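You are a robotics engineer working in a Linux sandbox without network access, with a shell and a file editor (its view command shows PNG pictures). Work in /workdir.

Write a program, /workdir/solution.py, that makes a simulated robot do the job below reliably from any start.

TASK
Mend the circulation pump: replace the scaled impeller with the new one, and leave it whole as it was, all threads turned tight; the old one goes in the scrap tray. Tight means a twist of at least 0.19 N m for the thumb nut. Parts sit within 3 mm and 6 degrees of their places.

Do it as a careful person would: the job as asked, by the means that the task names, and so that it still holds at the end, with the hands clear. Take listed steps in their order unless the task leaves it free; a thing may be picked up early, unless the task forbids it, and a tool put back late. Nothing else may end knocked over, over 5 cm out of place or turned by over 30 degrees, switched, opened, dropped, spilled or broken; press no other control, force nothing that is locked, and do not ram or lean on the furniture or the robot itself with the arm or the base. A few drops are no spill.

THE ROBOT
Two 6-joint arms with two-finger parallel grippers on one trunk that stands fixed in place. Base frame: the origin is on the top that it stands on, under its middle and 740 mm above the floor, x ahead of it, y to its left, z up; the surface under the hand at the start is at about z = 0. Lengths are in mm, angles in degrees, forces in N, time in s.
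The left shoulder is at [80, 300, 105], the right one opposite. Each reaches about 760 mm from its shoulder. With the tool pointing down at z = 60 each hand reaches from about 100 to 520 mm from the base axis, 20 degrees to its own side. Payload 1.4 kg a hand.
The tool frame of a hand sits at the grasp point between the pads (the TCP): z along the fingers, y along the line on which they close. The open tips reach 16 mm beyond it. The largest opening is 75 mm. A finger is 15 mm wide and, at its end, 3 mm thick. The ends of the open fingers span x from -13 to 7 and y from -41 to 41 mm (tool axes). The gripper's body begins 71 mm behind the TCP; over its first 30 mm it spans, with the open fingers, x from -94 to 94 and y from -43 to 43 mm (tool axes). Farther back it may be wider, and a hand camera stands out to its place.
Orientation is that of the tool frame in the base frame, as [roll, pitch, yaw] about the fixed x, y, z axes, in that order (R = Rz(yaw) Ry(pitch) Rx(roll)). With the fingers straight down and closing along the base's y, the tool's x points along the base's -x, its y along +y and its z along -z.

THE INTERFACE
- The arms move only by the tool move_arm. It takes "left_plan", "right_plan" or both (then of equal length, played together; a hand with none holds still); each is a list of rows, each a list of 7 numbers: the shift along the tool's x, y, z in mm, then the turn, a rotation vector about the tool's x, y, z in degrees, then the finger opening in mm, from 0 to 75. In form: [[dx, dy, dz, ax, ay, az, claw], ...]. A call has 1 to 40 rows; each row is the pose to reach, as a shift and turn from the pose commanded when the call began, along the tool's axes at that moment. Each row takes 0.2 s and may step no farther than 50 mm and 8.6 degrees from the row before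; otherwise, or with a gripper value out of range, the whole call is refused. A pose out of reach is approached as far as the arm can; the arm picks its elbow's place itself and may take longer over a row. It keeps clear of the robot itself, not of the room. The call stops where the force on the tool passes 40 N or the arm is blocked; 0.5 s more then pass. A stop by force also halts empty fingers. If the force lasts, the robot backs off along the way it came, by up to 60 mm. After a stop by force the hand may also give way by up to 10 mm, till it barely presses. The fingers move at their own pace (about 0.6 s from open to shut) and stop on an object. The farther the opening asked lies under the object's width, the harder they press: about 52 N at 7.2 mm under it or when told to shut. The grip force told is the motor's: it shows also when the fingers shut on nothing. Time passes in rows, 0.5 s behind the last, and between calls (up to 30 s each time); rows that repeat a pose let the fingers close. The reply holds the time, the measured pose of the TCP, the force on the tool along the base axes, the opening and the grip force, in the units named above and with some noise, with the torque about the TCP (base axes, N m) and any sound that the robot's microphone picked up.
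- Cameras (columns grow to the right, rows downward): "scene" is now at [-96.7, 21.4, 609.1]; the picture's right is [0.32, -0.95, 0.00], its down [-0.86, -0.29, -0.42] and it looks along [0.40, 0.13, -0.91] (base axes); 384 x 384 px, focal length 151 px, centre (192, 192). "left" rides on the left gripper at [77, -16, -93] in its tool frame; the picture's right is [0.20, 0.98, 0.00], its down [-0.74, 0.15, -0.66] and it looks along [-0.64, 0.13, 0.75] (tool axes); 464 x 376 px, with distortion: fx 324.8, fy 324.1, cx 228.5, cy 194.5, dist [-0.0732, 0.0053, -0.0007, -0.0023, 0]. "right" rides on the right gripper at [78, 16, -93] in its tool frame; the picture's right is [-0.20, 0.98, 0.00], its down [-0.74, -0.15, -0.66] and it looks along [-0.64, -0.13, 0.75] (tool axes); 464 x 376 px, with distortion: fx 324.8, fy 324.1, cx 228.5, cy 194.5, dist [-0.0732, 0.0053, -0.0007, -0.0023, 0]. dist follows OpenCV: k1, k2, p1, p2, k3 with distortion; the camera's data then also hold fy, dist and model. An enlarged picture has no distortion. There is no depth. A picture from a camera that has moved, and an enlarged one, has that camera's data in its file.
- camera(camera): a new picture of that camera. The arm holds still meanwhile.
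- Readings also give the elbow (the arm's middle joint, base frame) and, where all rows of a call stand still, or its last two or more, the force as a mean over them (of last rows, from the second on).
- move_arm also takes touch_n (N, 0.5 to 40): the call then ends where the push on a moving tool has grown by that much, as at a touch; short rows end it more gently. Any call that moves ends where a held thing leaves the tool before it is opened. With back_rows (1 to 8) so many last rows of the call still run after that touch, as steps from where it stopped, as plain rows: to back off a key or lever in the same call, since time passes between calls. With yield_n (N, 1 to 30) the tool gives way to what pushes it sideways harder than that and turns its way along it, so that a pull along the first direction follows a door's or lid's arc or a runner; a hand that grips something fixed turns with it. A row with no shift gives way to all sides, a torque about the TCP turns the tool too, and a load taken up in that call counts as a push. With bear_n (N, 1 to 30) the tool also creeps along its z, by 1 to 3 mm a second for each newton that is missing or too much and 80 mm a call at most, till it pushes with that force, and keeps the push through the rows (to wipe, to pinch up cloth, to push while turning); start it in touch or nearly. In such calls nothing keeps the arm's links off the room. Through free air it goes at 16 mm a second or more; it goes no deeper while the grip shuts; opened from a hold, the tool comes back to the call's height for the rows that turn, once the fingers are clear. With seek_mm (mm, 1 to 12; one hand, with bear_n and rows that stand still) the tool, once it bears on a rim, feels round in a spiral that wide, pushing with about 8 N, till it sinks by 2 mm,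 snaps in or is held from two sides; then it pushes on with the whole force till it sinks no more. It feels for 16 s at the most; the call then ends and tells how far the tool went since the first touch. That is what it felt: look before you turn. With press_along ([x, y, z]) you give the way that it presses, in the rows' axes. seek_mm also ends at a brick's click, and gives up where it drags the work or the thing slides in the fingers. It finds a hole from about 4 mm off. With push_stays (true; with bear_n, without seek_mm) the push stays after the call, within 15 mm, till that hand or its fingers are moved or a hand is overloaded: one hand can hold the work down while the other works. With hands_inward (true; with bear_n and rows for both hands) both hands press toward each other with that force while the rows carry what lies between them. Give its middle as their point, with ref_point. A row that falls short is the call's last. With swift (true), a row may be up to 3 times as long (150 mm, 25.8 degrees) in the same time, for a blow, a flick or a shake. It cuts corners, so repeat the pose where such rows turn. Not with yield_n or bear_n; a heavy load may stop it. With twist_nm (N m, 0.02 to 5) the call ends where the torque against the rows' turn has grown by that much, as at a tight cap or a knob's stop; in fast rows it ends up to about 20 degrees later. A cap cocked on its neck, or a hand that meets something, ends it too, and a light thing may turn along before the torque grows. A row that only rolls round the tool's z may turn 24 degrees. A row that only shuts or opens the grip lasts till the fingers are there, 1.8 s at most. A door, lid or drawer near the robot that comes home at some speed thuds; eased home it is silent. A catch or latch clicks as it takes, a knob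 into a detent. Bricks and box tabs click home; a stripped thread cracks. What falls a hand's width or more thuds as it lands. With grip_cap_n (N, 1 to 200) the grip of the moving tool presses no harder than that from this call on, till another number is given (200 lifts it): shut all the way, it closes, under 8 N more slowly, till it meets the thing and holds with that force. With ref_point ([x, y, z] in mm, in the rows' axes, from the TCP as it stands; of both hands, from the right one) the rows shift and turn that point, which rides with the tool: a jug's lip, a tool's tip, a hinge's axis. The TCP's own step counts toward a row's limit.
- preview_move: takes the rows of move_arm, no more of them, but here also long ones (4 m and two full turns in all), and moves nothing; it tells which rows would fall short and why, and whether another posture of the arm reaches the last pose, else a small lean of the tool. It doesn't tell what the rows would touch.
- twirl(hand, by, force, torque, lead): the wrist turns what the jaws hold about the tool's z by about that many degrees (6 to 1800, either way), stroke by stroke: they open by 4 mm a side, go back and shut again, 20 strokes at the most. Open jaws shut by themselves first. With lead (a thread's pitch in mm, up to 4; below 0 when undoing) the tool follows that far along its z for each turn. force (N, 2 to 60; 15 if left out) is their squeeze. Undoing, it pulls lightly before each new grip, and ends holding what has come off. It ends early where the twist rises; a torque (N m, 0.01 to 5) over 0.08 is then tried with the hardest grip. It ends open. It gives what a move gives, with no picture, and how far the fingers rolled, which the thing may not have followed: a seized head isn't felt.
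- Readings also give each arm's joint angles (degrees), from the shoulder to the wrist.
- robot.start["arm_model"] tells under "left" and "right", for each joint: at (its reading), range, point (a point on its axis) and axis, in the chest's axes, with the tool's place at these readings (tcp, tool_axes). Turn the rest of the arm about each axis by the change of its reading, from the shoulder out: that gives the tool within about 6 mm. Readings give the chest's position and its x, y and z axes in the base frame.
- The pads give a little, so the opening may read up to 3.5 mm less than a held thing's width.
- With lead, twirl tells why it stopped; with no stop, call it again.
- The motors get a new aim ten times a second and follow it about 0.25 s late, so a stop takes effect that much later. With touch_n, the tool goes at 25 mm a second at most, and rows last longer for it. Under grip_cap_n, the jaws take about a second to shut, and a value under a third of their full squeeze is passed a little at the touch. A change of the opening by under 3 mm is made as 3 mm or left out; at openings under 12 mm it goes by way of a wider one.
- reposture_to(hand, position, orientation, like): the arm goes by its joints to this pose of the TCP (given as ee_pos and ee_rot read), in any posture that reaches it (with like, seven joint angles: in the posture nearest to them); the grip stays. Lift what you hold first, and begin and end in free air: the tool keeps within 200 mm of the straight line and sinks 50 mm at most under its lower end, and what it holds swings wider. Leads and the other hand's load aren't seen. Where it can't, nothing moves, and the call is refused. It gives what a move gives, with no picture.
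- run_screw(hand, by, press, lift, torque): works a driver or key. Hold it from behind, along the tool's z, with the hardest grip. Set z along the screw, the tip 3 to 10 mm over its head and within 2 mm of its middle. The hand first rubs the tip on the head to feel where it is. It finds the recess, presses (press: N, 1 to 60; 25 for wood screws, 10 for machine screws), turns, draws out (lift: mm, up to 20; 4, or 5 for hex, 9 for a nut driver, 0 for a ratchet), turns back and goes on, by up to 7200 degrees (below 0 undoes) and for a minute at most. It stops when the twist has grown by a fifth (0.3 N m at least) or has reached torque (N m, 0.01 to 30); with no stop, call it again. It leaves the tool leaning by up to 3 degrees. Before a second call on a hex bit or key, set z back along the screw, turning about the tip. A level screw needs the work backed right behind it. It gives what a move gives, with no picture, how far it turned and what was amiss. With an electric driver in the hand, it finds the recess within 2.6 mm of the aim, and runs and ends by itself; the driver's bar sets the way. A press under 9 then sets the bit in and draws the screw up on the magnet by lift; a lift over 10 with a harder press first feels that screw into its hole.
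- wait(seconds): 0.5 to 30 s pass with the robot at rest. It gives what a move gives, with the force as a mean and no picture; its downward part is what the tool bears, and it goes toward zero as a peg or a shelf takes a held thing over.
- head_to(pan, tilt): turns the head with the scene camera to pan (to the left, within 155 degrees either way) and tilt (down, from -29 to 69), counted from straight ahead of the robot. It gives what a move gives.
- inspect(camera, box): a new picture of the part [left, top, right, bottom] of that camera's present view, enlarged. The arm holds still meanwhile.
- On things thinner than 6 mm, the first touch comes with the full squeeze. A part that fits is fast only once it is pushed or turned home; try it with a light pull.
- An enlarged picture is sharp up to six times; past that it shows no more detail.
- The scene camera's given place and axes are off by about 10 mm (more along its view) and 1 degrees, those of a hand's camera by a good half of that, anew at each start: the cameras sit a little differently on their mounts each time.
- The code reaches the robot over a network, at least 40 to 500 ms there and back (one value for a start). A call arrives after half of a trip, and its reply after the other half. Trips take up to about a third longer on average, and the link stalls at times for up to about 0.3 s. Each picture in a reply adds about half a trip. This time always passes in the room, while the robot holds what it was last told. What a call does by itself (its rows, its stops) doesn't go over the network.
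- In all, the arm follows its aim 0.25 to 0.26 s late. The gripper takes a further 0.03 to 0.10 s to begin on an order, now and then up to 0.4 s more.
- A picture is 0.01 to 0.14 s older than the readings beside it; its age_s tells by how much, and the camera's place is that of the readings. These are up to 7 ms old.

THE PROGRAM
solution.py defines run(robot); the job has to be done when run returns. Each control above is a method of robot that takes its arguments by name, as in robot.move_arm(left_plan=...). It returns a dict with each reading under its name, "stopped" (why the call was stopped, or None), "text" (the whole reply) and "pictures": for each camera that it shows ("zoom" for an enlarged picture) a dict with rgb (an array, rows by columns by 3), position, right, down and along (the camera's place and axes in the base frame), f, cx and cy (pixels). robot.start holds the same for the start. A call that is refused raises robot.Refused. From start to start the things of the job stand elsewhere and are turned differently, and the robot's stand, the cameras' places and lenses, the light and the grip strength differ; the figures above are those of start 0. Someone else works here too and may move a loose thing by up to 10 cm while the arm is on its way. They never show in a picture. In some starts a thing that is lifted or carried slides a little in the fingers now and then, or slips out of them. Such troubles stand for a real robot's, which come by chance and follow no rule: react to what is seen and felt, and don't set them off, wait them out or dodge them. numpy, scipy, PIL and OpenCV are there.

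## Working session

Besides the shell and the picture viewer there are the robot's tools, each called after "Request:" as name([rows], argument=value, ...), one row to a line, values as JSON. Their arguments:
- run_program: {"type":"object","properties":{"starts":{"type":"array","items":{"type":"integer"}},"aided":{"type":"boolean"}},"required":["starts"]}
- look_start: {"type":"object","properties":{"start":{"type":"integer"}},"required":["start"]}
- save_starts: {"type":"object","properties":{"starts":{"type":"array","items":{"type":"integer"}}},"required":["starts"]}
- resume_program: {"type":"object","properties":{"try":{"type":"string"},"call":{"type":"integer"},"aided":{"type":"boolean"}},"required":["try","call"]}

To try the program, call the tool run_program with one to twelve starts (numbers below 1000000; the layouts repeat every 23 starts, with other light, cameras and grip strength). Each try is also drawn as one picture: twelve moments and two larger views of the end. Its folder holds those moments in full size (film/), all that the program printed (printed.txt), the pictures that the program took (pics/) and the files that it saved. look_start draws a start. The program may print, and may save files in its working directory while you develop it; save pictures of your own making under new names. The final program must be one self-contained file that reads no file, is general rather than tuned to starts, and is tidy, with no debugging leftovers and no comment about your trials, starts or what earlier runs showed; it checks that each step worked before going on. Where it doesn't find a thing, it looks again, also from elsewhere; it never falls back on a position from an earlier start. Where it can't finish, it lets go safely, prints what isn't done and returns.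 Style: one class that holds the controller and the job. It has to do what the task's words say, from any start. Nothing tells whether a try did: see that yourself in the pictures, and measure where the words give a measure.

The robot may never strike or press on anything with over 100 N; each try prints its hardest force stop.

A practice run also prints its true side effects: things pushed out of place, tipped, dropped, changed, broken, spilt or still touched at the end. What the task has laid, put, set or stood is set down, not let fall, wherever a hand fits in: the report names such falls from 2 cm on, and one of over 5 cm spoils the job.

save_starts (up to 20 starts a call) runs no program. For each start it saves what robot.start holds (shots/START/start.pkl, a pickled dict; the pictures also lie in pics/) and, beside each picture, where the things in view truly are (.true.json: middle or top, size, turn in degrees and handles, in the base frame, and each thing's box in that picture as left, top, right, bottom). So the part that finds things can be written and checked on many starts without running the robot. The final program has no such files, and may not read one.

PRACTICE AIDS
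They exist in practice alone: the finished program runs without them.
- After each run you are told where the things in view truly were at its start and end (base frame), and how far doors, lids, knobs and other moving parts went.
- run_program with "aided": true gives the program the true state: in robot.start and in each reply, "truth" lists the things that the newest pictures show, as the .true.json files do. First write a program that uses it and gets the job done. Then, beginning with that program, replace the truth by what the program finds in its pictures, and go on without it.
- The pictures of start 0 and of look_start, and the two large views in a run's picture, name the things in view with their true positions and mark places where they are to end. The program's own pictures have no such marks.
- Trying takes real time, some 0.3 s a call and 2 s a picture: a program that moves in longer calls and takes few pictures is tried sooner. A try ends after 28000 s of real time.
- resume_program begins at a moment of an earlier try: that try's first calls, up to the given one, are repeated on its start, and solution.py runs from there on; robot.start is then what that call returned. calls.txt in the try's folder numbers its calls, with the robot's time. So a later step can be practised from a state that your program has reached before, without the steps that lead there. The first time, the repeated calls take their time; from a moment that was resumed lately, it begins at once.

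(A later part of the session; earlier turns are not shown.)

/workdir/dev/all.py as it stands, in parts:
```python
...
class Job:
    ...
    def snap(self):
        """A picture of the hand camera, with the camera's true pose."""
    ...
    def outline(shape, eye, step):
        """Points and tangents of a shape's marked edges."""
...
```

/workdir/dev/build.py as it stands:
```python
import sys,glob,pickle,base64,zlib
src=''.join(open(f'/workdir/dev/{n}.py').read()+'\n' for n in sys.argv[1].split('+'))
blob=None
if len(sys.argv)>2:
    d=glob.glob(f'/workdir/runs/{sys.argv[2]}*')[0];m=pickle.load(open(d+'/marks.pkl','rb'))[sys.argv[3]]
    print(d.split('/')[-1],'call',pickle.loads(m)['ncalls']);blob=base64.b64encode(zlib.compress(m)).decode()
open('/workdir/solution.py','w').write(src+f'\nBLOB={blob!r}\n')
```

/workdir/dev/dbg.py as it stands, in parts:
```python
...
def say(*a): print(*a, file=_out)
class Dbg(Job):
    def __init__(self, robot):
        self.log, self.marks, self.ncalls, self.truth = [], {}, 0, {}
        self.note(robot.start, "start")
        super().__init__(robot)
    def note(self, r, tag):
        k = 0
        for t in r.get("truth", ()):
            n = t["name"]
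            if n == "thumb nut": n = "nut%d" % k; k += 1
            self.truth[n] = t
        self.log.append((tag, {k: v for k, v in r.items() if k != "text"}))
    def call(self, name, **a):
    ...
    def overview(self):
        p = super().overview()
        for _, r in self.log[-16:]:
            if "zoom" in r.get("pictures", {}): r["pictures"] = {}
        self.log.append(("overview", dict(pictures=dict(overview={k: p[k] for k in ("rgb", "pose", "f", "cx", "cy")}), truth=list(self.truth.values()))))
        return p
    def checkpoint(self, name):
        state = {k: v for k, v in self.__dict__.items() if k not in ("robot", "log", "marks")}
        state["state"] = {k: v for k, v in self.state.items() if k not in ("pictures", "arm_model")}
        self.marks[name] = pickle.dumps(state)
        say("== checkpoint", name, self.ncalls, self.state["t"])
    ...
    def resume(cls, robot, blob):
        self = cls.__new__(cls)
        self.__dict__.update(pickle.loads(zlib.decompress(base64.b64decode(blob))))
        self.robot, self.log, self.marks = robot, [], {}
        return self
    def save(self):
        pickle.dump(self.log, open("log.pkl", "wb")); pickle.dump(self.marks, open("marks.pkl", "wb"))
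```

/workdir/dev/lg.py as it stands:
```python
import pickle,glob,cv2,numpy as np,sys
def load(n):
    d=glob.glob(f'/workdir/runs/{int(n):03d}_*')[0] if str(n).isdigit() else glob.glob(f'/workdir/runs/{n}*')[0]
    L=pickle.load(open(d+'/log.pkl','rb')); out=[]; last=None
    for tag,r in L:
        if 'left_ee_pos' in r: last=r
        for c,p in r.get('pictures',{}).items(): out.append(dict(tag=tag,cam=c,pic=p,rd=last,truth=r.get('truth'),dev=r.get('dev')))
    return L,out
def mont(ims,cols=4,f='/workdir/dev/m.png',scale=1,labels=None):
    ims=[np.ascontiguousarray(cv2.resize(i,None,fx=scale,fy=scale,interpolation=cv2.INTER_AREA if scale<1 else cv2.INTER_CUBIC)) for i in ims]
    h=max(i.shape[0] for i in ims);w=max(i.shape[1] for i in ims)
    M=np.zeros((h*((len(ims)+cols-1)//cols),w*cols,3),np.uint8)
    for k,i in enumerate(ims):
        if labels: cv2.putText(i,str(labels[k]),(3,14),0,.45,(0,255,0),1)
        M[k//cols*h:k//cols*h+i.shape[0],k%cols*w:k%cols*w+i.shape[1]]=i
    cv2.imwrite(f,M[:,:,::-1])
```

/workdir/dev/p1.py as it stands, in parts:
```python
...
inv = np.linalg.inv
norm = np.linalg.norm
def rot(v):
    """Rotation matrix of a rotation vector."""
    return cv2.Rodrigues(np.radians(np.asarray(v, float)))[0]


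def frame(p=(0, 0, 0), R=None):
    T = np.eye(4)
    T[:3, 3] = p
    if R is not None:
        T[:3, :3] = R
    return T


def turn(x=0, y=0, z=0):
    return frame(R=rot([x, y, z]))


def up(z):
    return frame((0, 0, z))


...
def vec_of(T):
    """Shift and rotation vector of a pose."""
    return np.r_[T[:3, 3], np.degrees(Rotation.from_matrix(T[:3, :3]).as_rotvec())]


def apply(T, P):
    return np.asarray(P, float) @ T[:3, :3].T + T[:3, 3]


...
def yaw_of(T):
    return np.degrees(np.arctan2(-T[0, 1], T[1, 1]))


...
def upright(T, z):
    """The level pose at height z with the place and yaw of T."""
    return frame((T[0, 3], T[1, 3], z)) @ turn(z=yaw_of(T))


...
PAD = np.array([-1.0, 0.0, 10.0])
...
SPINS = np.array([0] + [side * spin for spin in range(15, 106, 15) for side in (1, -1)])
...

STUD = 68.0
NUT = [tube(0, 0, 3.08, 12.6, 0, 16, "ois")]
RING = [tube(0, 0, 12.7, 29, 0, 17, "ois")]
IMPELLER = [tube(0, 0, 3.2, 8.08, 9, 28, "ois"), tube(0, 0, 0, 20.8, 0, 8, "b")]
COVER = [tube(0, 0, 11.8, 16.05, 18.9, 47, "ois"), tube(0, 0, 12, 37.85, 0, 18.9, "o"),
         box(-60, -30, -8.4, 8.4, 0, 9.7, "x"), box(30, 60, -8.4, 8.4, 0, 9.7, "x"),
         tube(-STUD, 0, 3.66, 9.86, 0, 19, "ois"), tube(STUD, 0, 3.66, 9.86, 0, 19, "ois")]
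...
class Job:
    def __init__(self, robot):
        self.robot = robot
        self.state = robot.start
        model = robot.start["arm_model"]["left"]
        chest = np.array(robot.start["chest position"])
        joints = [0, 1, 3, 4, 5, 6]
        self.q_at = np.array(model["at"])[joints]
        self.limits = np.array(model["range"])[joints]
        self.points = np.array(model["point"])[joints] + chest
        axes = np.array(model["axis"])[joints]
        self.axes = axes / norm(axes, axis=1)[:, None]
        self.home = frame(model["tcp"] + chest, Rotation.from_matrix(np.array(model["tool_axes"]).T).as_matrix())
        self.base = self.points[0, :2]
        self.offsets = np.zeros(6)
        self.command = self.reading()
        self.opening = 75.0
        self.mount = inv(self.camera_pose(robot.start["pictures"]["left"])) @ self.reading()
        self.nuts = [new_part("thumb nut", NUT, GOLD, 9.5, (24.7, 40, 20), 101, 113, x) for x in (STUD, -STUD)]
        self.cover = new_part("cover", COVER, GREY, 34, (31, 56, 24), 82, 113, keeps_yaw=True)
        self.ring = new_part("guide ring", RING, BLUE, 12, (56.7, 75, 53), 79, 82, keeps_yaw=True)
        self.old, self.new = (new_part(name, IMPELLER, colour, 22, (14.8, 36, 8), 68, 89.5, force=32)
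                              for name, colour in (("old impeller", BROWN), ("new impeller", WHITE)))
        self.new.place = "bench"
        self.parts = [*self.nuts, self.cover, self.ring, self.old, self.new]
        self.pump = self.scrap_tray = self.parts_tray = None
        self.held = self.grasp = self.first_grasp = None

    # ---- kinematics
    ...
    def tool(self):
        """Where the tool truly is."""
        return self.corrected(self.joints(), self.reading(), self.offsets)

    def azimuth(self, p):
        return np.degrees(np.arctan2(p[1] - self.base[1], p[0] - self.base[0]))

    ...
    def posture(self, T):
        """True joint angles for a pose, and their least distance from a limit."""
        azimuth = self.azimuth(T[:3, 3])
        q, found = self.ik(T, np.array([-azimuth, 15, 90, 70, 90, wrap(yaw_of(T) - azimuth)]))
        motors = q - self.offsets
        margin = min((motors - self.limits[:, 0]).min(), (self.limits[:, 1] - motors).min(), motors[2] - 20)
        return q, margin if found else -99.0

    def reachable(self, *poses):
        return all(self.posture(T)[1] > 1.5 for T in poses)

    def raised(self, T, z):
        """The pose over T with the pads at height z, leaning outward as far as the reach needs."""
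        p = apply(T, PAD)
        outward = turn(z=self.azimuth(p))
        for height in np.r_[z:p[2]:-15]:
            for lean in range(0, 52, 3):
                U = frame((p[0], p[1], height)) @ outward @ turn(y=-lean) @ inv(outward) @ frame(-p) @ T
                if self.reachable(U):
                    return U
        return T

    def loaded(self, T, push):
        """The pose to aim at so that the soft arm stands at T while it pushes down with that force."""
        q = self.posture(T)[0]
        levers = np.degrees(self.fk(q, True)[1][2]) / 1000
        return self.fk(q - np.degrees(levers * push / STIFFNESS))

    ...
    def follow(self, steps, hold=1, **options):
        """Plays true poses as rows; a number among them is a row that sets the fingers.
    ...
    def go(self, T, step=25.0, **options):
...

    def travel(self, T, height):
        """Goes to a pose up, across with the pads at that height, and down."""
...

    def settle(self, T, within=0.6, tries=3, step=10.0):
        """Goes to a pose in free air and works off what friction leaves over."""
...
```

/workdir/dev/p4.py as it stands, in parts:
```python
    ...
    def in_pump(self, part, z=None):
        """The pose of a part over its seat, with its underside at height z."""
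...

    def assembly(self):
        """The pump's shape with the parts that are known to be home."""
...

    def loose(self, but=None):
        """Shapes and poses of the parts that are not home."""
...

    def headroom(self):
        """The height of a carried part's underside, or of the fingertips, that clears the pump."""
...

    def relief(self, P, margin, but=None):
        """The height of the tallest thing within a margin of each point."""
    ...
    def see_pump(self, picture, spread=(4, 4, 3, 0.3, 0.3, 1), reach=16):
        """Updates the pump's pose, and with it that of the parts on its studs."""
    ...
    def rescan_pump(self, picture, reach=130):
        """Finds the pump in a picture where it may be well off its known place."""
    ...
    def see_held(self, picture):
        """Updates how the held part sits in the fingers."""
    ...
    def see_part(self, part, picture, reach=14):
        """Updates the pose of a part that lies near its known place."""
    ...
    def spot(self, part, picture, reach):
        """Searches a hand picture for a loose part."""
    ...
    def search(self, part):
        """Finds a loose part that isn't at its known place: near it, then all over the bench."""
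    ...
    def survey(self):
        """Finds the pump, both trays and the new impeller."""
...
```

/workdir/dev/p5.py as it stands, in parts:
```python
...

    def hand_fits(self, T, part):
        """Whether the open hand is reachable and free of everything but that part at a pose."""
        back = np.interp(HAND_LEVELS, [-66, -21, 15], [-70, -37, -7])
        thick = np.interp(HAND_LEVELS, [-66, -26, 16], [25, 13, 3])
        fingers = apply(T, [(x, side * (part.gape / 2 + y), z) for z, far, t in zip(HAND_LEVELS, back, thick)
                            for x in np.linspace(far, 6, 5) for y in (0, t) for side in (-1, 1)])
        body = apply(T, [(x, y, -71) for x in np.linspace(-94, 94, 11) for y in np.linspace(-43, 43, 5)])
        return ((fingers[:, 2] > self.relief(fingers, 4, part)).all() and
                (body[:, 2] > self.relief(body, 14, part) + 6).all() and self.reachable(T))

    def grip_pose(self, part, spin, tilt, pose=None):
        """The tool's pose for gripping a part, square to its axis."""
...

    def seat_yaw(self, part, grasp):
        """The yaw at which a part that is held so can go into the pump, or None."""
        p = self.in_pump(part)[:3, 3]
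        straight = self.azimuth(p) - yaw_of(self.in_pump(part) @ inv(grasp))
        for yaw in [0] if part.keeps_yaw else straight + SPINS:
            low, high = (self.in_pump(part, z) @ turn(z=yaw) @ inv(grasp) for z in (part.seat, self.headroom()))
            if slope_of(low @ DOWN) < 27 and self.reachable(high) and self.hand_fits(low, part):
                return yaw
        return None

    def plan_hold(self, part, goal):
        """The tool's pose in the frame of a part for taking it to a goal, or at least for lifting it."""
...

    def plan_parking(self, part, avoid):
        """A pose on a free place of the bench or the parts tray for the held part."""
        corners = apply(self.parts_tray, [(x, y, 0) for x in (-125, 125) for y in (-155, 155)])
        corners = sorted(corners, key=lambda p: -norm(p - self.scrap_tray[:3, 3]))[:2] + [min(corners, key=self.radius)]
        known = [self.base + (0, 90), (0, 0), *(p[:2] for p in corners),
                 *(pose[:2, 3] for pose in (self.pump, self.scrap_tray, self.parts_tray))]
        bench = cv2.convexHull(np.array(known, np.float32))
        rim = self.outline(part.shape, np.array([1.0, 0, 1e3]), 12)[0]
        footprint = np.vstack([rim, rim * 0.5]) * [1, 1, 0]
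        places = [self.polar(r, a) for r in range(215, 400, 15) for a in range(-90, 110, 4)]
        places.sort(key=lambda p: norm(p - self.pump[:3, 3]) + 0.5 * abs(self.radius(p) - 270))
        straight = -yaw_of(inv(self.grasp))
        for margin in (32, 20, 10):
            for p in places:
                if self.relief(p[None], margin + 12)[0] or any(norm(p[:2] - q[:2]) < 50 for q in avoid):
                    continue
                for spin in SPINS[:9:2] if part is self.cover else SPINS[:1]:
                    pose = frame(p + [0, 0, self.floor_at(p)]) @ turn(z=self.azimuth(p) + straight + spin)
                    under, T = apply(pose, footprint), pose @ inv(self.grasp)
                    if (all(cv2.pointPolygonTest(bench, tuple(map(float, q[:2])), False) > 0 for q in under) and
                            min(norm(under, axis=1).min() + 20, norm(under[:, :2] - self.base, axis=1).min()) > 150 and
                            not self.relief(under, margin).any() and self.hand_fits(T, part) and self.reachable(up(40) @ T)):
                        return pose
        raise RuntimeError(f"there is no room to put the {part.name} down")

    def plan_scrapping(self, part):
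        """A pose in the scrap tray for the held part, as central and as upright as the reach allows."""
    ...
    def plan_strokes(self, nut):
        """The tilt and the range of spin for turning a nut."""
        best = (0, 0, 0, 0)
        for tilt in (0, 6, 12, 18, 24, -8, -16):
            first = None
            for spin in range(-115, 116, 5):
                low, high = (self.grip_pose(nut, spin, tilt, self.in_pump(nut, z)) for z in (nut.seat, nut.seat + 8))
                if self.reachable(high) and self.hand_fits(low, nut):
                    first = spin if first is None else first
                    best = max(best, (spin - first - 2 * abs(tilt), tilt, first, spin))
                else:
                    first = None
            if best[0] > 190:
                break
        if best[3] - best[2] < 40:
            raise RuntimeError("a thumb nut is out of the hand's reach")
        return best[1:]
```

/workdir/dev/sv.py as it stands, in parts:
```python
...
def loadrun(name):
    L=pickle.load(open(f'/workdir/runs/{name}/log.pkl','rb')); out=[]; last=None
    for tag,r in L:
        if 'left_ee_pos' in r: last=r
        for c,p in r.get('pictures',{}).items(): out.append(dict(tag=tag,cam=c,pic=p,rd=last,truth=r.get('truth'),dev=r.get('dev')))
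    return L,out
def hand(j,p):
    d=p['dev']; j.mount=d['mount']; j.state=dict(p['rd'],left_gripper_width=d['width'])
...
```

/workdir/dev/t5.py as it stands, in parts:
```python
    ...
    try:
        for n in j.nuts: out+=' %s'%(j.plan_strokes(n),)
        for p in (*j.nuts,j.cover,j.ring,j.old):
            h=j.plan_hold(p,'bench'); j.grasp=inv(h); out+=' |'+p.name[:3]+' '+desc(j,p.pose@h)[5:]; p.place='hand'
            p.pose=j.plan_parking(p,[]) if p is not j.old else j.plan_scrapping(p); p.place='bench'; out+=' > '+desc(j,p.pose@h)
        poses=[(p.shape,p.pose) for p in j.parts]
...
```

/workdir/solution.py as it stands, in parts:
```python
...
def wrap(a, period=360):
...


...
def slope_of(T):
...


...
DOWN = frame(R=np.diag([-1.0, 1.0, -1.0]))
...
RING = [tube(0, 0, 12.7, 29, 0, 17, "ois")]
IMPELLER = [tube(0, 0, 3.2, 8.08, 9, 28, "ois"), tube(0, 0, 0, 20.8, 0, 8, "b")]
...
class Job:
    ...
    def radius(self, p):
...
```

View /workdir/dev/m.png

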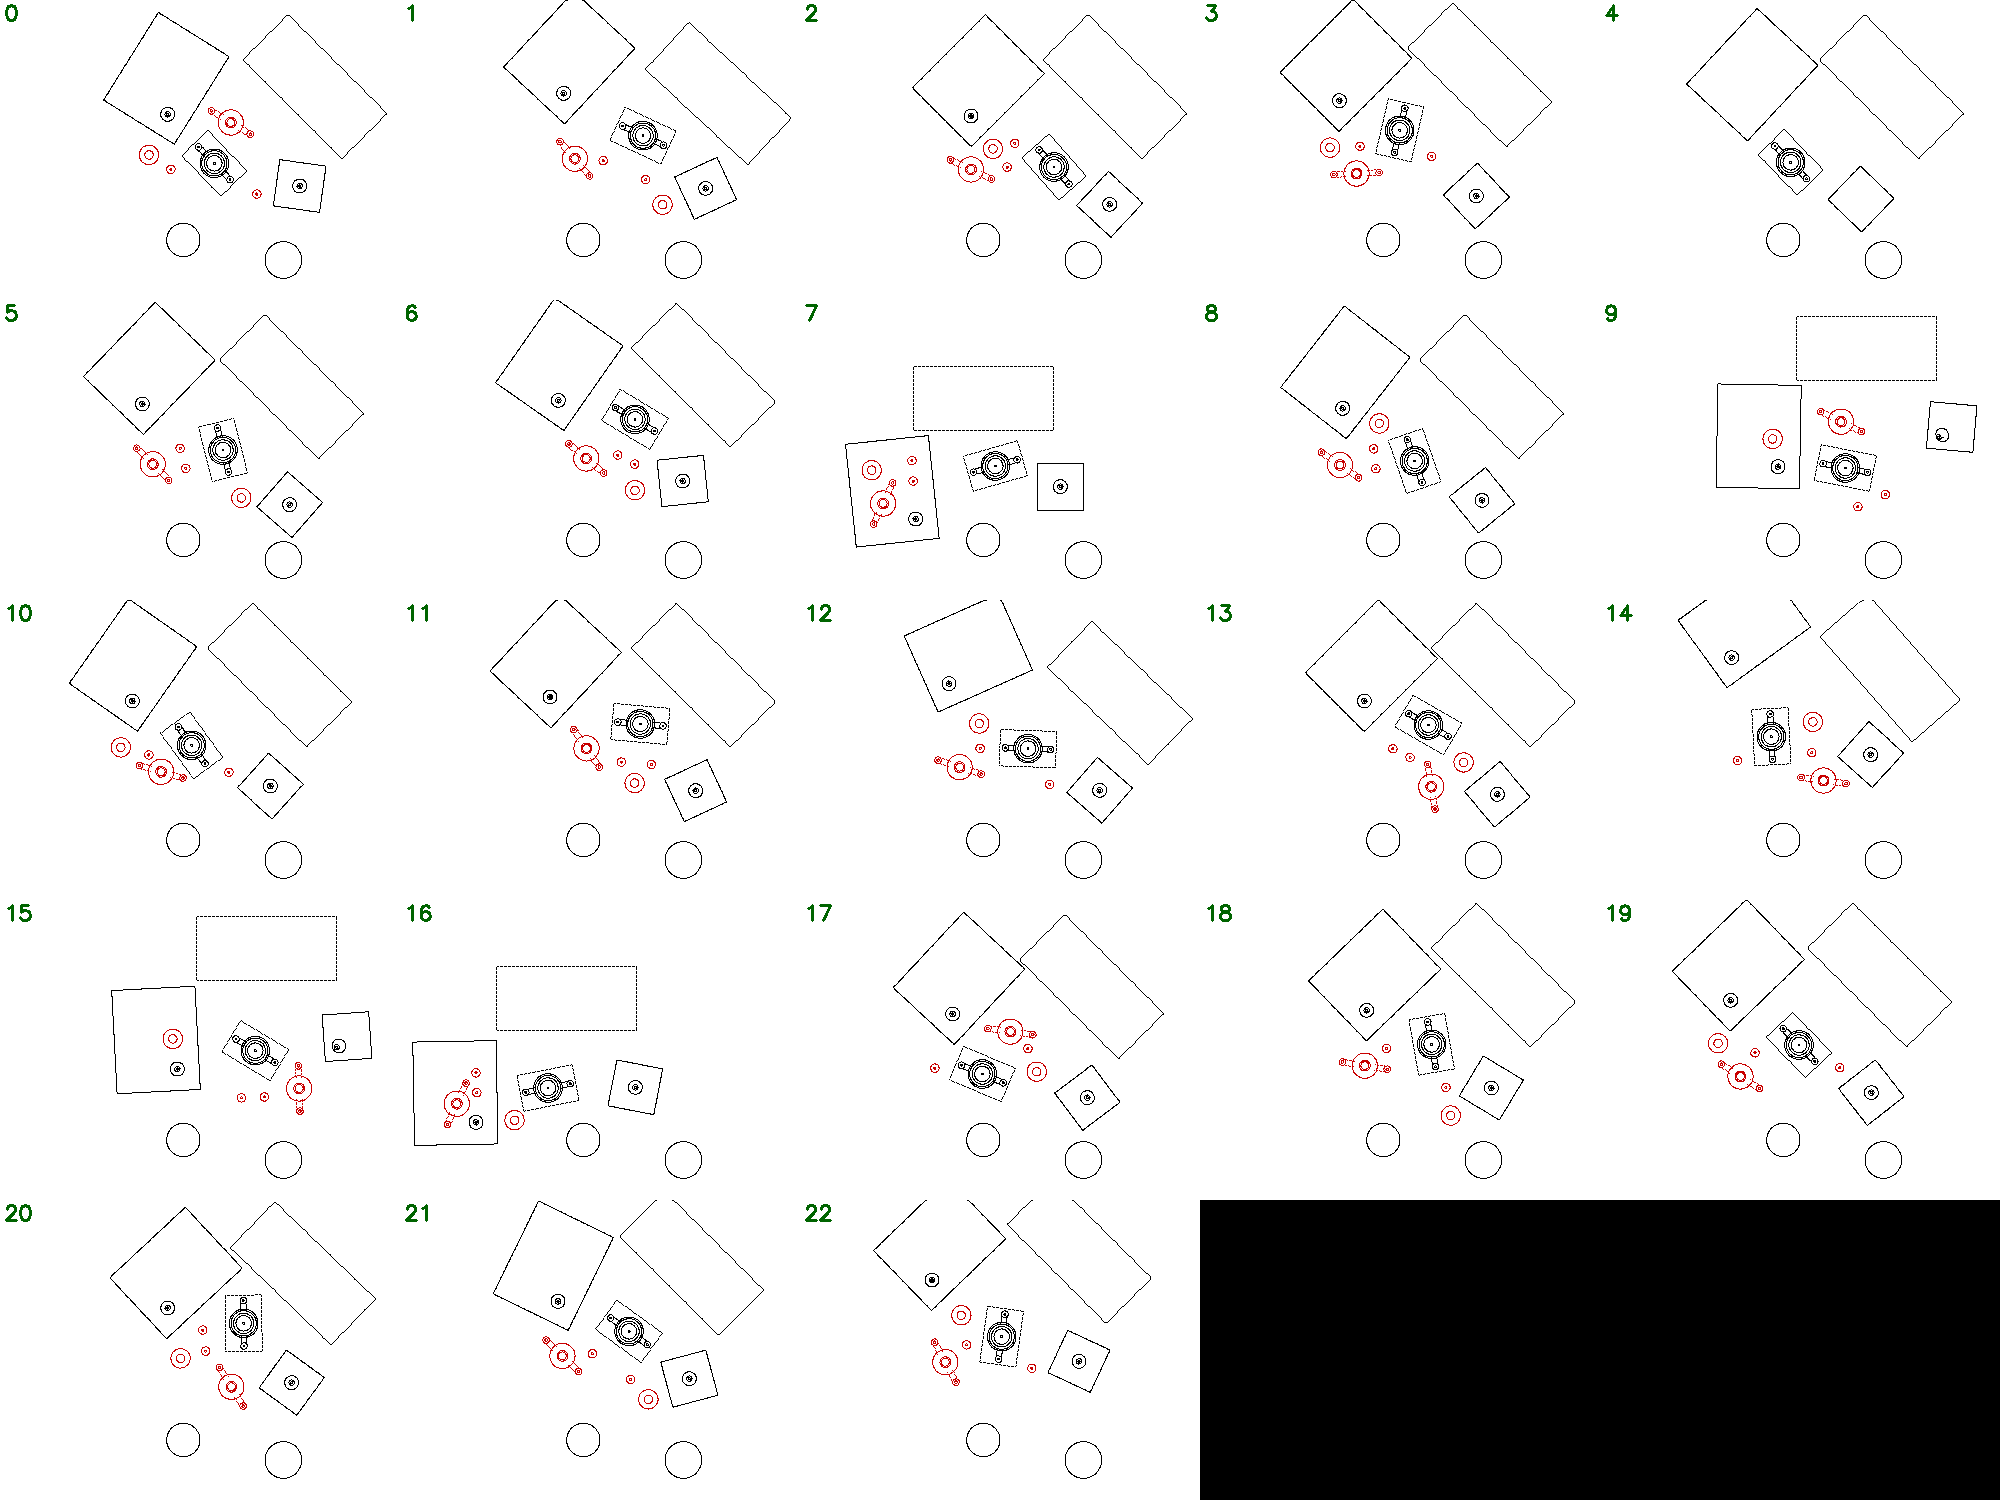

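```bash
cd /workdir/dev; python - <<'E'
s=open('p1.py').read()
s=s.replace('''    def reachable(self, *poses):
        return all(self.posture(T)[1] > 1.5 for T in poses)
''','''    def reachable(self, T, margin=3.0):
        return self.posture(T)[1] > margin
''').replace("if self.reachable(U):","if self.reachable(U, 1.5):")
s=s.replace("self.held = self.grasp = self.first_grasp = None","self.held = self.grasp = self.first_grasp = None\n        self.booked = []")
open('p1.py','w').write(s)
s=open('p5.py').read()
s=s.replace('''        straight = self.azimuth(p) - yaw_of(self.in_pump(part) @ inv(grasp))
        for yaw in [0] if part.keeps_yaw else straight + SPINS:
''','''        straight = self.azimuth(p) - yaw_of(self.in_pump(part) @ inv(grasp))
        spins = sorted(SPINS[:11], key=lambda spin: abs(spin) + self.blindness(part, spin))
        for yaw in [0] if part.keeps_yaw else straight + np.array(spins):
''')
s=s.replace('''    def seat_yaw(self''','''    def blindness(self, part, spin):
        """A cost for having the pump's body behind the camera's view while the hand is at a stud."""
        p = self.in_pump(part)[:3, 3]
        return 2 * max(0, (p - self.pump[:3, 3]) @ rot([0, 0, self.azimuth(p) + spin])[:, 0])

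    def seat_yaw(self''')
s=s.replace('''def plan_parking(self, part, avoid):
        """A pose on a free place of the bench or the parts tray for the held part."""''','''def plan_parking(self, part, grasp, avoid):
        """A pose on a free place of the bench or the parts tray, away from the points to avoid."""''')
s=s.replace("straight = -yaw_of(inv(self.grasp))","straight = -yaw_of(inv(grasp))").replace("under, T = apply(pose, footprint), pose @ inv(self.grasp)","under, T = apply(pose, footprint), pose @ inv(grasp)")
s=s.replace("any(norm(p[:2] - q[:2]) < 50 for q in avoid)","any(norm(p[:2] - q[:2]) < part.width / 2 + 35 for q in avoid)")
open('p5.py','w').write(s)
s=open('t5.py').read()
s=s.replace("        for n in j.nuts:","        B=j.plan_parking(j.cover,inv(j.plan_hold(j.cover,'bench')),[]); B=list(apply(B,j.outline(COVER,np.array([1,0,1e3]),12)[0]))\n        for n in j.nuts:").replace("j.plan_parking(p,[])","j.plan_parking(p,j.grasp,B if p.shape is NUT else [])")
open('t5.py','w').write(s)
E
cat > p6.py <<'E'
    # ---- handling

    def holding(self):
        part = self.held
        return (part.squeeze + part.width) / 2 < self.state["left_gripper_width"] < part.width + 4

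    def carry(self, T):
        """Goes to a pose over the top of the pump."""
        return self.travel(T, self.headroom() + (self.held.grip if self.held else 8))

    def slide_to(self, T, force, home=False):
        """Moves straight up or down to a pose, harder while it sticks. With home, it ends against a stop there.

        Returns the way that is left.
        """
        way = np.sign(T[2, 3] - self.tool()[2, 3])
        left, push = abs(T[2, 3] - self.tool()[2, 3]), 0
        for _ in range(40):
            before = left
            ahead = max(left - (9 if way > 0 else 5), -3 if home else -1.5)
            stopped = self.follow([self.loaded(up(-way * ahead) @ T, -way * push)])
            left = way * (T[2, 3] - self.tool()[2, 3])
            if stopped or left < (-6 if home else 1) or self.held and not self.holding():
                break
            if before - left > 10:
                push = 0
            elif before - left < 1:
                force = min(force, push + 4) if left < 2 else force
                if push >= force:
                    break
                push += 4
        if push:
            self.follow([up(-way * left) @ T])
        return left

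    def sight(self, part):
        """Looks at a part that isn't in the hand."""
        picture = self.snap()
        if part.place == "bench":
            return self.see_part(part, picture) or self.spot(part, picture, 130)
        return self.see_pump(picture) or self.rescan_pump(picture)

    def reach_for(self, part, hold):
        """Brings the open fingers round a part. Gives up where it isn't as planned."""
        self.opening = part.gape
        planned = part.pose
        T = part.pose @ hold
        self.carry(self.raised(T, part.pose[2, 3] + part.height + 22))
        for rise, within in ((part.height - part.grip + 10, 15), (0, 6)):
            if not self.sight(part):
                self.withdraw()
                self.search(part)
                return False
            change = vec_of(inv(planned) @ part.pose)
            if norm(change[:3]) > within or norm(change[3:]) > 6:
                return False
            planned = part.pose
            if rise:
                self.go(up(rise) @ part.pose @ hold, 12)
            if self.settle(part.pose @ hold):
                return False
        return True

    def withdraw(self, rise=30):
        T = self.tool()
        self.go(self.raised(T, apply(T, PAD)[2] + rise), 12)

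    def let_go(self, place, pose):
        part, self.held = self.held, None
        part.place, part.pose = place, pose
        self.follow([part.gape])
        self.withdraw(part.height - part.grip + 22)

    def take(self, part, goal):
        """Grips a part and lifts it clear."""
        hold = self.plan_hold(part, goal)
        if not self.reach_for(part, hold):
            return
        self.follow([part.squeeze])
        T, mounted = part.pose @ hold, part.place != "bench"
        grasp = inv(self.tool()) @ part.pose
        self.grasp = self.first_grasp = frame((0, -apply(grasp, (0, 0, part.grip))[1], 0)) @ grasp
        self.held = part
        if not self.holding():
            return self.let_go(part.place, part.pose)
        part.place, z = "hand", part.pose[2, 3]
        if mounted and self.slide_to(up(part.entry + 4 - z) @ T, part.force) > 5:
            return self.let_go("stud", self.in_pump(part, (self.tool() @ self.grasp)[2, 3]))
        self.go(up(self.headroom() - z if mounted else 30) @ T, 12)
        self.watch()

    def watch(self, pump=False):
        """Looks at the held part, and at the pump if asked. Tells whether all is in order."""
        picture = self.snap()
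        if not self.holding():
            self.lose()
            return False
        seen = self.see_held(picture)
        return seen and (not pump or self.see_pump(picture) or self.rescan_pump(picture))

    def lose(self):
        """Finds the part that has left the fingers."""
        part, pose = self.held, self.tool() @ self.grasp
        self.let_go("bench", upright(pose, 0))
        self.search(part)

    def set_down(self, part, plan, place):
        """Sets the held part down at the pose that plan() gives. Tells whether it met the floor there."""
        pose = plan()
        self.carry(up(30) @ pose @ inv(self.grasp))
        before = self.grasp
        if not self.watch() and self.held is None:
            return False
        if norm(vec_of(inv(before) @ self.grasp)[3:]) > 4:
            pose = plan()
        T = pose @ inv(self.grasp)
        self.settle(up(5) @ T, 1.5)
        if self.slide_to(T, 4, home=True) > 6:
            self.booked.append(pose[:3, 3])
            self.withdraw()
            return False
        self.let_go(place, frame((self.tool() @ self.grasp)[:3, 3], pose[:3, :3]))
        return self.see_part(part, self.snap(), 20)

    def park(self, part):
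        self.set_down(part, lambda: self.plan_parking(part, self.grasp, self.booked), "bench")

    def gauge(self, part, picture, heights):
        """Finds how high a part sits on its guide. Returns its pose in the pump's frame, or None."""
        place, part.place = part.place, "stud"
        self.see_pump(picture)
        others = self.loose(part) + [(self.assembly(), self.pump)]
        fits = [self.fit(picture, part.shape, self.in_pump(part, z), part.height, (1, 1, 2, 0.7, 0.7, 1), others) for z in heights]
        T, share = max(fits, key=lambda fit: fit[1])
        if share < 0.5:
            part.place = place
            return None
        part.pose = T
        return inv(self.pump) @ T

    def insert(self, part):
        """Lowers the held part onto its guide and pushes it home."""
        yaw = self.seat_yaw(part, self.grasp)
        if yaw is None:
            return self.park(part)
        rest = part.seat + THREAD * (part.shape is NUT)
        guides = [(-STUD, 0, 0), (STUD, 0, 0)] if part is self.cover else [(0, 0, 0)]

        def aim(z):
            return self.in_pump(part, z) @ turn(z=yaw) @ inv(self.grasp)

        self.carry(aim(self.headroom()))
        for look in range(7):
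            if not self.watch(pump=True):
                return
            miss = apply(inv(self.in_pump(part) @ turn(z=yaw)) @ self.tool() @ self.grasp, guides) - guides
            if look > 1 and norm(miss[:, :2], axis=1).max() < 0.3 + 0.1 * look:
                break
            if not self.hand_fits(aim(rest), part, 1):
                return self.withdraw()
            self.settle(aim(part.entry + (4 if look else 18 if part is self.ring else 10)), 0.4)
        if self.slide_to(aim(part.entry - 3), 4) > 2.5 and self.holding():
            return self.go(aim(self.headroom()), 12)
        self.slide_to(aim(rest), part.force, home=True)
        z = (inv(self.pump) @ self.tool() @ self.grasp)[2, 3]
        self.let_go("stud", self.in_pump(part, z))
        pose = self.gauge(part, self.snap(), np.arange(rest, part.entry + 3, 3))
        if pose is not None and pose[2, 3] < rest + 1.3 and part.shape is not NUT:
            part.place, part.pose = "pump", self.in_pump(part)

    def bring(self, part, goal):
        """Takes a part to the "bench", the "scrap" tray or the "pump", whatever happens on the way."""
        for _ in range(16):
            if part.place == goal:
                return
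            if goal == "pump" and part.shape is NUT and part.place == "stud" and part.pose[2, 3] < part.entry - 3:
                return
            if self.held is not part:
                self.take(part, goal)
            elif goal == "pump":
                self.insert(part)
            elif goal == "scrap":
                self.set_down(part, lambda: self.plan_scrapping(part), "scrap")
            else:
                self.park(part)
        raise RuntimeError(f"the {part.name} didn't get to the {goal}")

    # ---- threads

    def sweep(self, nut, tilt, start, end, rise=0.0, step=23):
        """Poses that turn the hand about a nut's axis, rising with its thread."""
        z = (inv(self.pump) @ nut.pose)[2, 3]
        count = int(np.ceil(abs(end - start) / step))
        return [self.grip_pose(nut, start + (end - start) * k, tilt, self.in_pump(nut, z + rise * k))
                for k in np.arange(1, count + 1) / count]

    def nut_height(self, nut):
        """How far a nut stands over its seat."""
        pose = self.gauge(nut, self.snap(), nut.seat + np.arange(0, THREAD + 1, 2))
        if pose is not None:
            nut.pose = self.in_pump(nut, np.clip(pose[2, 3], nut.seat, nut.seat + THREAD))
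        return (inv(self.pump) @ nut.pose)[2, 3] - nut.seat

    def straddle(self, nut):
        """Brings the open fingers round a nut on its stud. Returns the tilt and the spins for its strokes."""
        for _ in range(4):
            tilt, low, high = self.plan_strokes(nut)
            middle = min(range(low, high, 5), key=lambda spin: abs(spin) + self.blindness(nut, spin))
            if self.reach_for(nut, inv(nut.pose) @ self.grip_pose(nut, middle, tilt)):
                return tilt, low, middle, high
        raise RuntimeError("the fingers didn't get round a thumb nut")

    def stroke(self, nut, tilt, start, middle, end, squeeze):
        """One turn of the wrist with the nut in the fingers, from and back to the middle spin."""
        rise = PITCH * (end - start) / 360
        steps = [*self.sweep(nut, tilt, middle, start or 1), squeeze, *self.sweep(nut, tilt, start, end, rise)]
        stopped = self.follow(steps, swift=True)
        self.follow([nut.gape, *self.sweep(nut, tilt, end, middle)], swift=True)
        return stopped

    def unscrew(self, nut):
        """Turns a nut until it rises no more."""
        tilt, low, middle, high = self.straddle(nut)
        heights = []
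        for _ in range(int(2 * THREAD / PITCH * 360 / (high - low))):
            self.stroke(nut, tilt, low, middle, high, nut.squeeze)
            heights.append(self.nut_height(nut))
            turned = len(heights) * (high - low) / 360 * PITCH
            if turned > THREAD + 0.7 and min(heights[-2:]) > THREAD - 0.5:
                return self.withdraw()
        raise RuntimeError("a thumb nut doesn't come off")

E
python - <<'E'
s=open('/workdir/dev/p1.py').read()
s=s.replace("STUD = 68.0\n","STUD = 68.0\nTHREAD, PITCH = 6.0, 1.0\n")
open('/workdir/dev/p1.py','w').write(s)
s=open('/workdir/dev/p5.py').read()
s=s.replace("def hand_fits(self, T, part):","def hand_fits(self, T, part, margin=3.0):").replace("self.relief(body, 14, part) + 6).all() and self.reachable(T))","self.relief(body, 5 + 3 * margin, part) + 2 * margin).all() and self.reachable(T, margin))").replace("self.relief(fingers, 4, part)","self.relief(fingers, 1 + margin, part)")
open('/workdir/dev/p5.py','w').write(s)
E
export OMP_NUM_THREADS=1; (python t5.py 0 12 > a.txt &  python t5.py 12 23 > b.txt; wait); cat a.txt b.txt | grep -i "fail\|relay\|^20\|^11\|^ 6"; python -c "
from lg import *
mont([cv2.imread(f'/tmp/pl{i}.png') for i in range(23)],6,scale=.7)"
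```

```text
 4 r234  (0, -115, 115) (0, -115, 115) |thu s   0 t 0 > r395 s   0 t 0 |thu s   0 t 0 > r245 s   0 t 0 |cov s -30 t 6 > r260 s -60 t 6 |gui s   0 t 0 FAIL there is no room to put the guide ring down 2s
 6 r394  (6, -115, 115) (12, -80, 80) |thu s   0 t12 > r245 s  -0 t12 |thu s   0 t12 > r275 s   0 t12 |cov s   0 t18 > r260 s   0 t18 |gui s   0 t 6 > r275 s   0 t 6 |old s   0 t12 > r347 s   0 t12
11 r388  (12, -75, 75) (6, -115, 115) |thu s   0 t12 > r320 s   0 t12 |thu s   0 t 6 > r290 s   0 t 6 |cov s  15 t12 > r245 s   0 t12 |gui s   0 t 6 > r365 s  -0 t 6 |old s   0 t12 > r368 s   0 t12
       |new r568 s   0 t30 > RELAY |gui r365 s   0 t 0 > s   0 t 0 |cov r230 s -45 t 6 > s  75 t 6 |thu r275 s   0 t 0 > s   0 t 0 |thu r335 s   0 t12 > s  60 t12 2s
20 r394  (0, -115, 115) (24, -70, 70) |thu s   0 t 6 > r260 s   0 t 6 |thu s   0 t18 > r245 s  -0 t18 |cov s -45 t18 > r260 s -60 t18 |gui s   0 t 6 > r260 s   0 t 6 |old s   0 t12 > r368 s   0 t12
```

View /workdir/dev/m.png

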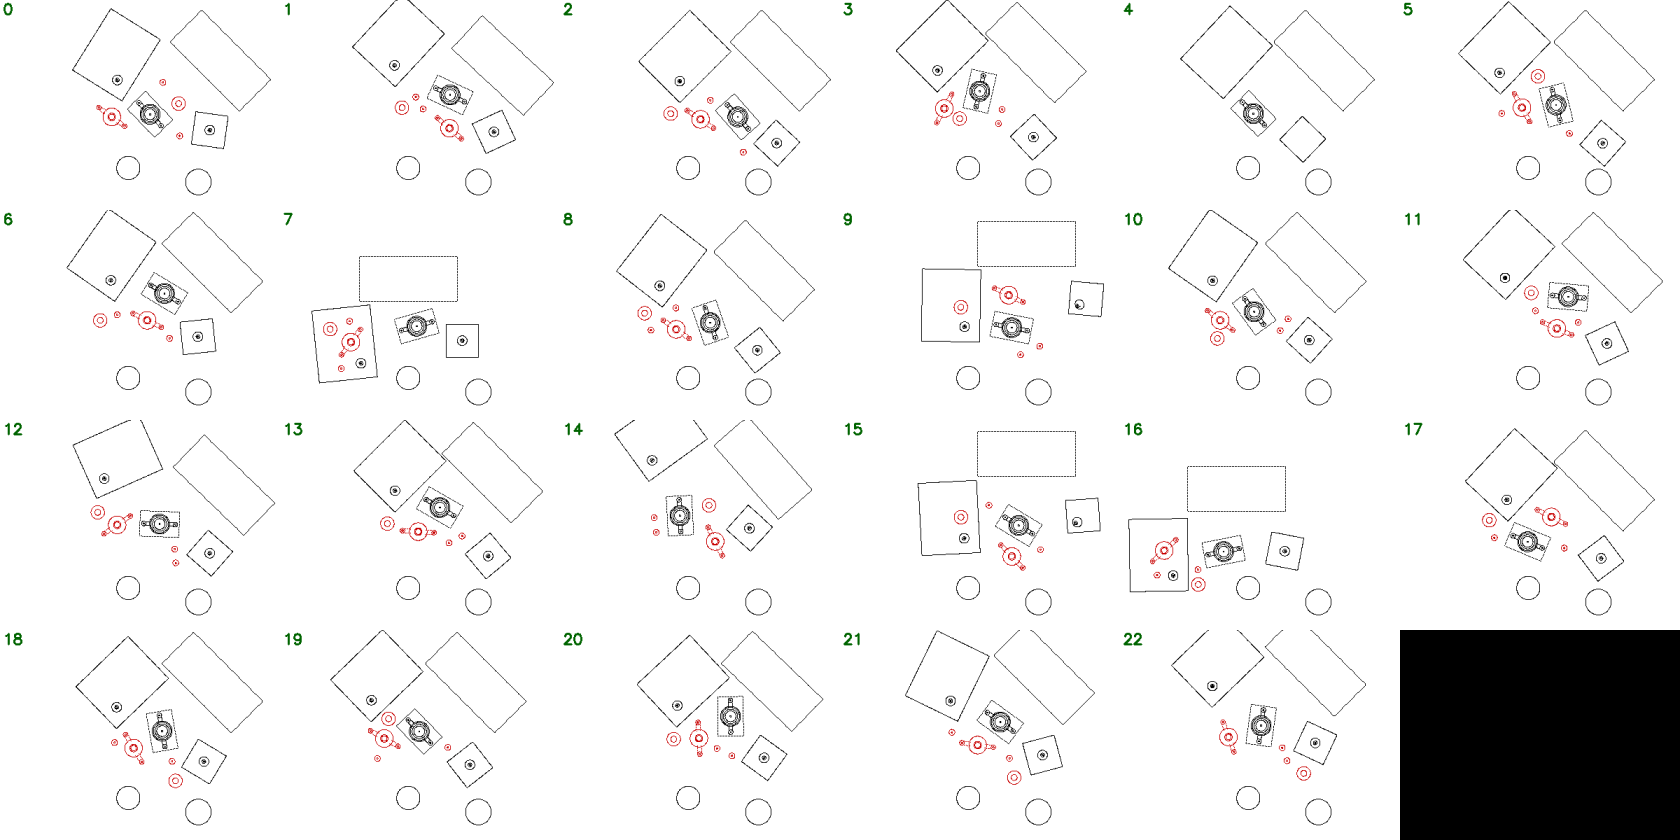

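```bash
cd /workdir/dev; python - <<'E'
s=open('p5.py').read()
s=s.replace("for r in range(215, 400, 15)","for r in range(195, 450, 15)").replace("for spin in SPINS[:9:2] if part is self.cover else SPINS[:1]:","for spin in (0, 30, -30, 60, -60):").replace("self.reachable(up(40) @ T)):","self.reachable(up(32) @ T)):")
s=s.replace("if self.reachable(high) and self.hand_fits(low, nut):","if self.reachable(high, 2) and self.hand_fits(low, nut, 2):")
open('p5.py','w').write(s)
s=open('dbg.py').read()
s=s.replace('''    def checkpoint(self''','''    def tname(self, part):
        if part.shape is NUT:
            c = [k for k in ("nut0", "nut1") if k in self.truth]
            P = self.tool() @ self.grasp if part is self.held else part.pose
            return min(c, key=lambda k: norm(np.array(self.truth[k]["centre"]) - apply(P, (0, 0, 8)))) if c else None
        return dict(cover="pump cover").get(part.name) or {"old impeller": "scaled impeller"}.get(part.name, part.name)
    def err(self, part):
        t = self.truth.get(self.tname(part))
        if not t or part.pose is None: return ""
        P = self.tool() @ self.grasp if part is self.held else part.pose
        return "| true %s tilt %s yaw %s err %s" % (t["centre"], t["tilt"], t["yaw"], (apply(P, (0, 0, part.height / 2)) - t["centre"]).round(1))
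    def pose_text(self):
        T = self.tool(); p = apply(T, PAD)
        return "r%.0f az%.0f z%.1f s%.0f t%.0f w%.1f F%s" % (self.radius(p), self.azimuth(p), p[2], wrap(yaw_of(T) - self.azimuth(p)), slope_of(T @ DOWN), self.state["left_gripper_width"], self.state["left_force"])
    def fit(self, picture, shape, pose, height, spread, others=(), **k):
        T, share = super().fit(picture, shape, pose, height, spread, others, **k)
        name = {id(NUT): "nut", id(RING): "ring", id(COVER): "cover", id(IMPELLER): "imp"}.get(id(shape), "pump%d" % len(shape))
        self.fits.append((self.ncalls, shape, inv(picture["pose"]) @ T, share))
        say("   " * self.depth + " fit", self.ncalls, name, "%.2f" % share, vec_of(inv(pose @ up(height)) @ T @ up(height)).round(1))
        return T, share
    def scan(self, *a, **k):
        f = super().scan(*a, **k)
        say("   " * self.depth + " scan", [(round(s, 2), P[:2, 3].round().tolist(), round(yaw_of(P))) for s, P in f])
        return f
    def checkpoint(self''')
s=s.replace("self.log, self.marks, self.ncalls, self.truth = [], {}, 0, {}","self.log, self.marks, self.ncalls, self.truth, self.depth, self.fits = [], {}, 0, {}, 0, []")
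s=s.replace('if k not in ("robot", "log", "marks")}','if k not in ("robot", "log", "marks", "fits")}').replace("self.robot, self.log, self.marks = robot, [], {}","self.robot, self.log, self.marks, self.fits, self.depth = robot, [], {}, [], 0\n        for p in self.parts: p.shape = next(s for s in (NUT, RING, COVER, IMPELLER) if s == p.shape)")
s=s.replace('''pickle.dump(self.marks, open("marks.pkl", "wb"))''','''pickle.dump(self.marks, open("marks.pkl", "wb")); pickle.dump(self.fits, open("fits.pkl", "wb"))
def _trace(name):
    inner = getattr(Job, name)
    def f(self, *a, **k):
        part = next((x for x in a if isinstance(x, SimpleNamespace)), self.held)
        args = " ".join(x.name + "/" + x.place if isinstance(x, SimpleNamespace) else str(x) for x in a if isinstance(x, (SimpleNamespace, str, int, float)))
        if name not in BRIEF: say("   " * self.depth + ">", name, args, "call", self.ncalls, "t", self.state["t"])
        self.depth += 1
        try: r = inner(self, *a, **k)
        finally: self.depth -= 1
        say("   " * self.depth + "<", name, args if name in BRIEF else "", r if isinstance(r, (bool, str, tuple)) else "%.2f" % r if isinstance(r, float) else "", self.pose_text(), self.err(part) if part else "")
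        return r
    setattr(Dbg, name, f)
BRIEF = "slide_to watch sight nut_height stroke let_go glance plan_strokes".split()
for _n in BRIEF + "find_pump calibrate survey search take lose set_down insert unscrew screw tighten straddle upright_part".split():
    if hasattr(Job, _n): _trace(_n)''')
s=s.replace('''self.log.append((tag, {k: v for k, v in r.items() if k != "text"}))''','''r = {k: v for k, v in r.items() if k != "text"}; r["n"] = self.ncalls
        if "pictures" in r and tag != "start": r["pictures"] = {c: dict(p, rgb=cv2.imencode(".jpg", p["rgb"], [1, 97, cv2.IMWRITE_JPEG_SAMPLING_FACTOR, cv2.IMWRITE_JPEG_SAMPLING_FACTOR_444])[1]) for c, p in r["pictures"].items()}
        self.log.append((tag, r))''')
s=s.replace('''dict(pictures=dict(overview={k: p[k] for k in ("rgb", "pose", "f", "cx", "cy")}), truth''','''dict(n=self.ncalls, pictures=dict(overview=dict({k: p[k] for k in ("pose", "f", "cx", "cy")}, rgb=cv2.imencode(".jpg", p["rgb"], [1, 97])[1])), truth''')
open('dbg.py','w').write(s)
s=open('sv.py').read()
s=s.replace("for c,p in r.get('pictures',{}).items(): out.append(dict(","for c,p in r.get('pictures',{}).items():\n            if p['rgb'].ndim<3: p['rgb']=cv2.imdecode(p['rgb'],1)\n            out.append(dict(n=r.get('n'),")
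open('sv.py','w').write(s)
E
grep -o '"name": "[a-z ]*impeller"' -h ../runs/009_start9/*.* 2>/dev/null | sort | uniq -c; python - <<'E'
import pickle
L=pickle.load(open('/workdir/runs/009_start9/log.pkl','rb'))
print({t['name'] for _,r in L for t in r.get('truth',[])})
E
cat > e10.py <<'E'
def run(robot):
    j=Dbg(robot)
    try:
        j.survey(); say('offsets',j.offsets,'pump',vec_of(j.pump),j.truth['pump cover']['centre'],j.truth['pump cover']['yaw'])
        say('trays',vec_of(j.scrap_tray),j.truth.get('scrap tray'),vec_of(j.parts_tray),j.truth.get('parts tray')); say('new',j.err(j.new))
        j.checkpoint('survey')
        n=min(j.nuts,key=lambda n:j.radius(n.pose[:3,3])); tilt,low,mid,high=j.straddle(n); j.checkpoint('nut')
        def rep(s,pic):
            if pic: j.snap()
            r=j.state; t=j.truth[j.tname(n)]
            say('s',s,'%.1f'%wrap(yaw_of(j.tool())-j.azimuth(n.pose[:3,3])),'M',r['left_moment'],r.get('left_mean force'),r['left_gripper_width'],r['left_gripper_force'],(t['centre'],t['yaw'],j.truth['pump motor']['yaw']) if pic else '')
        j.follow([*j.sweep(n,tilt,mid,-20),20],swift=True); rep(-20,1)
        for s in range(-14,59,6): j.follow(j.sweep(n,tilt,s-6,s),hold=2); rep(s,s%12==10)
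        for k,s in enumerate(range(52,-115,-6)):
            j.follow(j.sweep(n,tilt,s+6,s),hold=2); rep(s,k%2)
            if abs(j.state['left_moment'][2])>1.2: break
        j.follow([40]); rep(0,1)
    except RuntimeError as e: say('FAIL',e)
    finally: j.save()
E
python build.py p1+p2+p3+p4+p5+p6+dbg+e10; python -c "import ast;ast.parse(open('/workdir/solution.py').read())"; python t5.py 4 5
```

```text
{'pump motor', 'guide ring', 'thumb nut', 'new impeller', 'pump cover', 'scaled impeller', 'scrap tray', 'leaflet', 'scrap', 'parts tray'}
 4 r234  (0, -115, 115) (0, -115, 115) |thu s   0 t 0 > r330 s  30 t 0 |thu s   0 t 0 > r375 s  60 t 0 |cov s -30 t 6 > r270 s -60 t 6 |gui s   0 t 0 > r195 s -30 t 0 |old s   0 t 0 > r263 s   0 t 0
       |new r406 s   0 t 0 > s   0 t 0 |gui r195 s -30 t 0 > s   0 t 0 |cov r270 s -75 t 0 > s -45 t 0 |thu r330 s  30 t 0 > s   0 t 0 |thu r375 s  45 t 0 > s -45 t 0 3s
```

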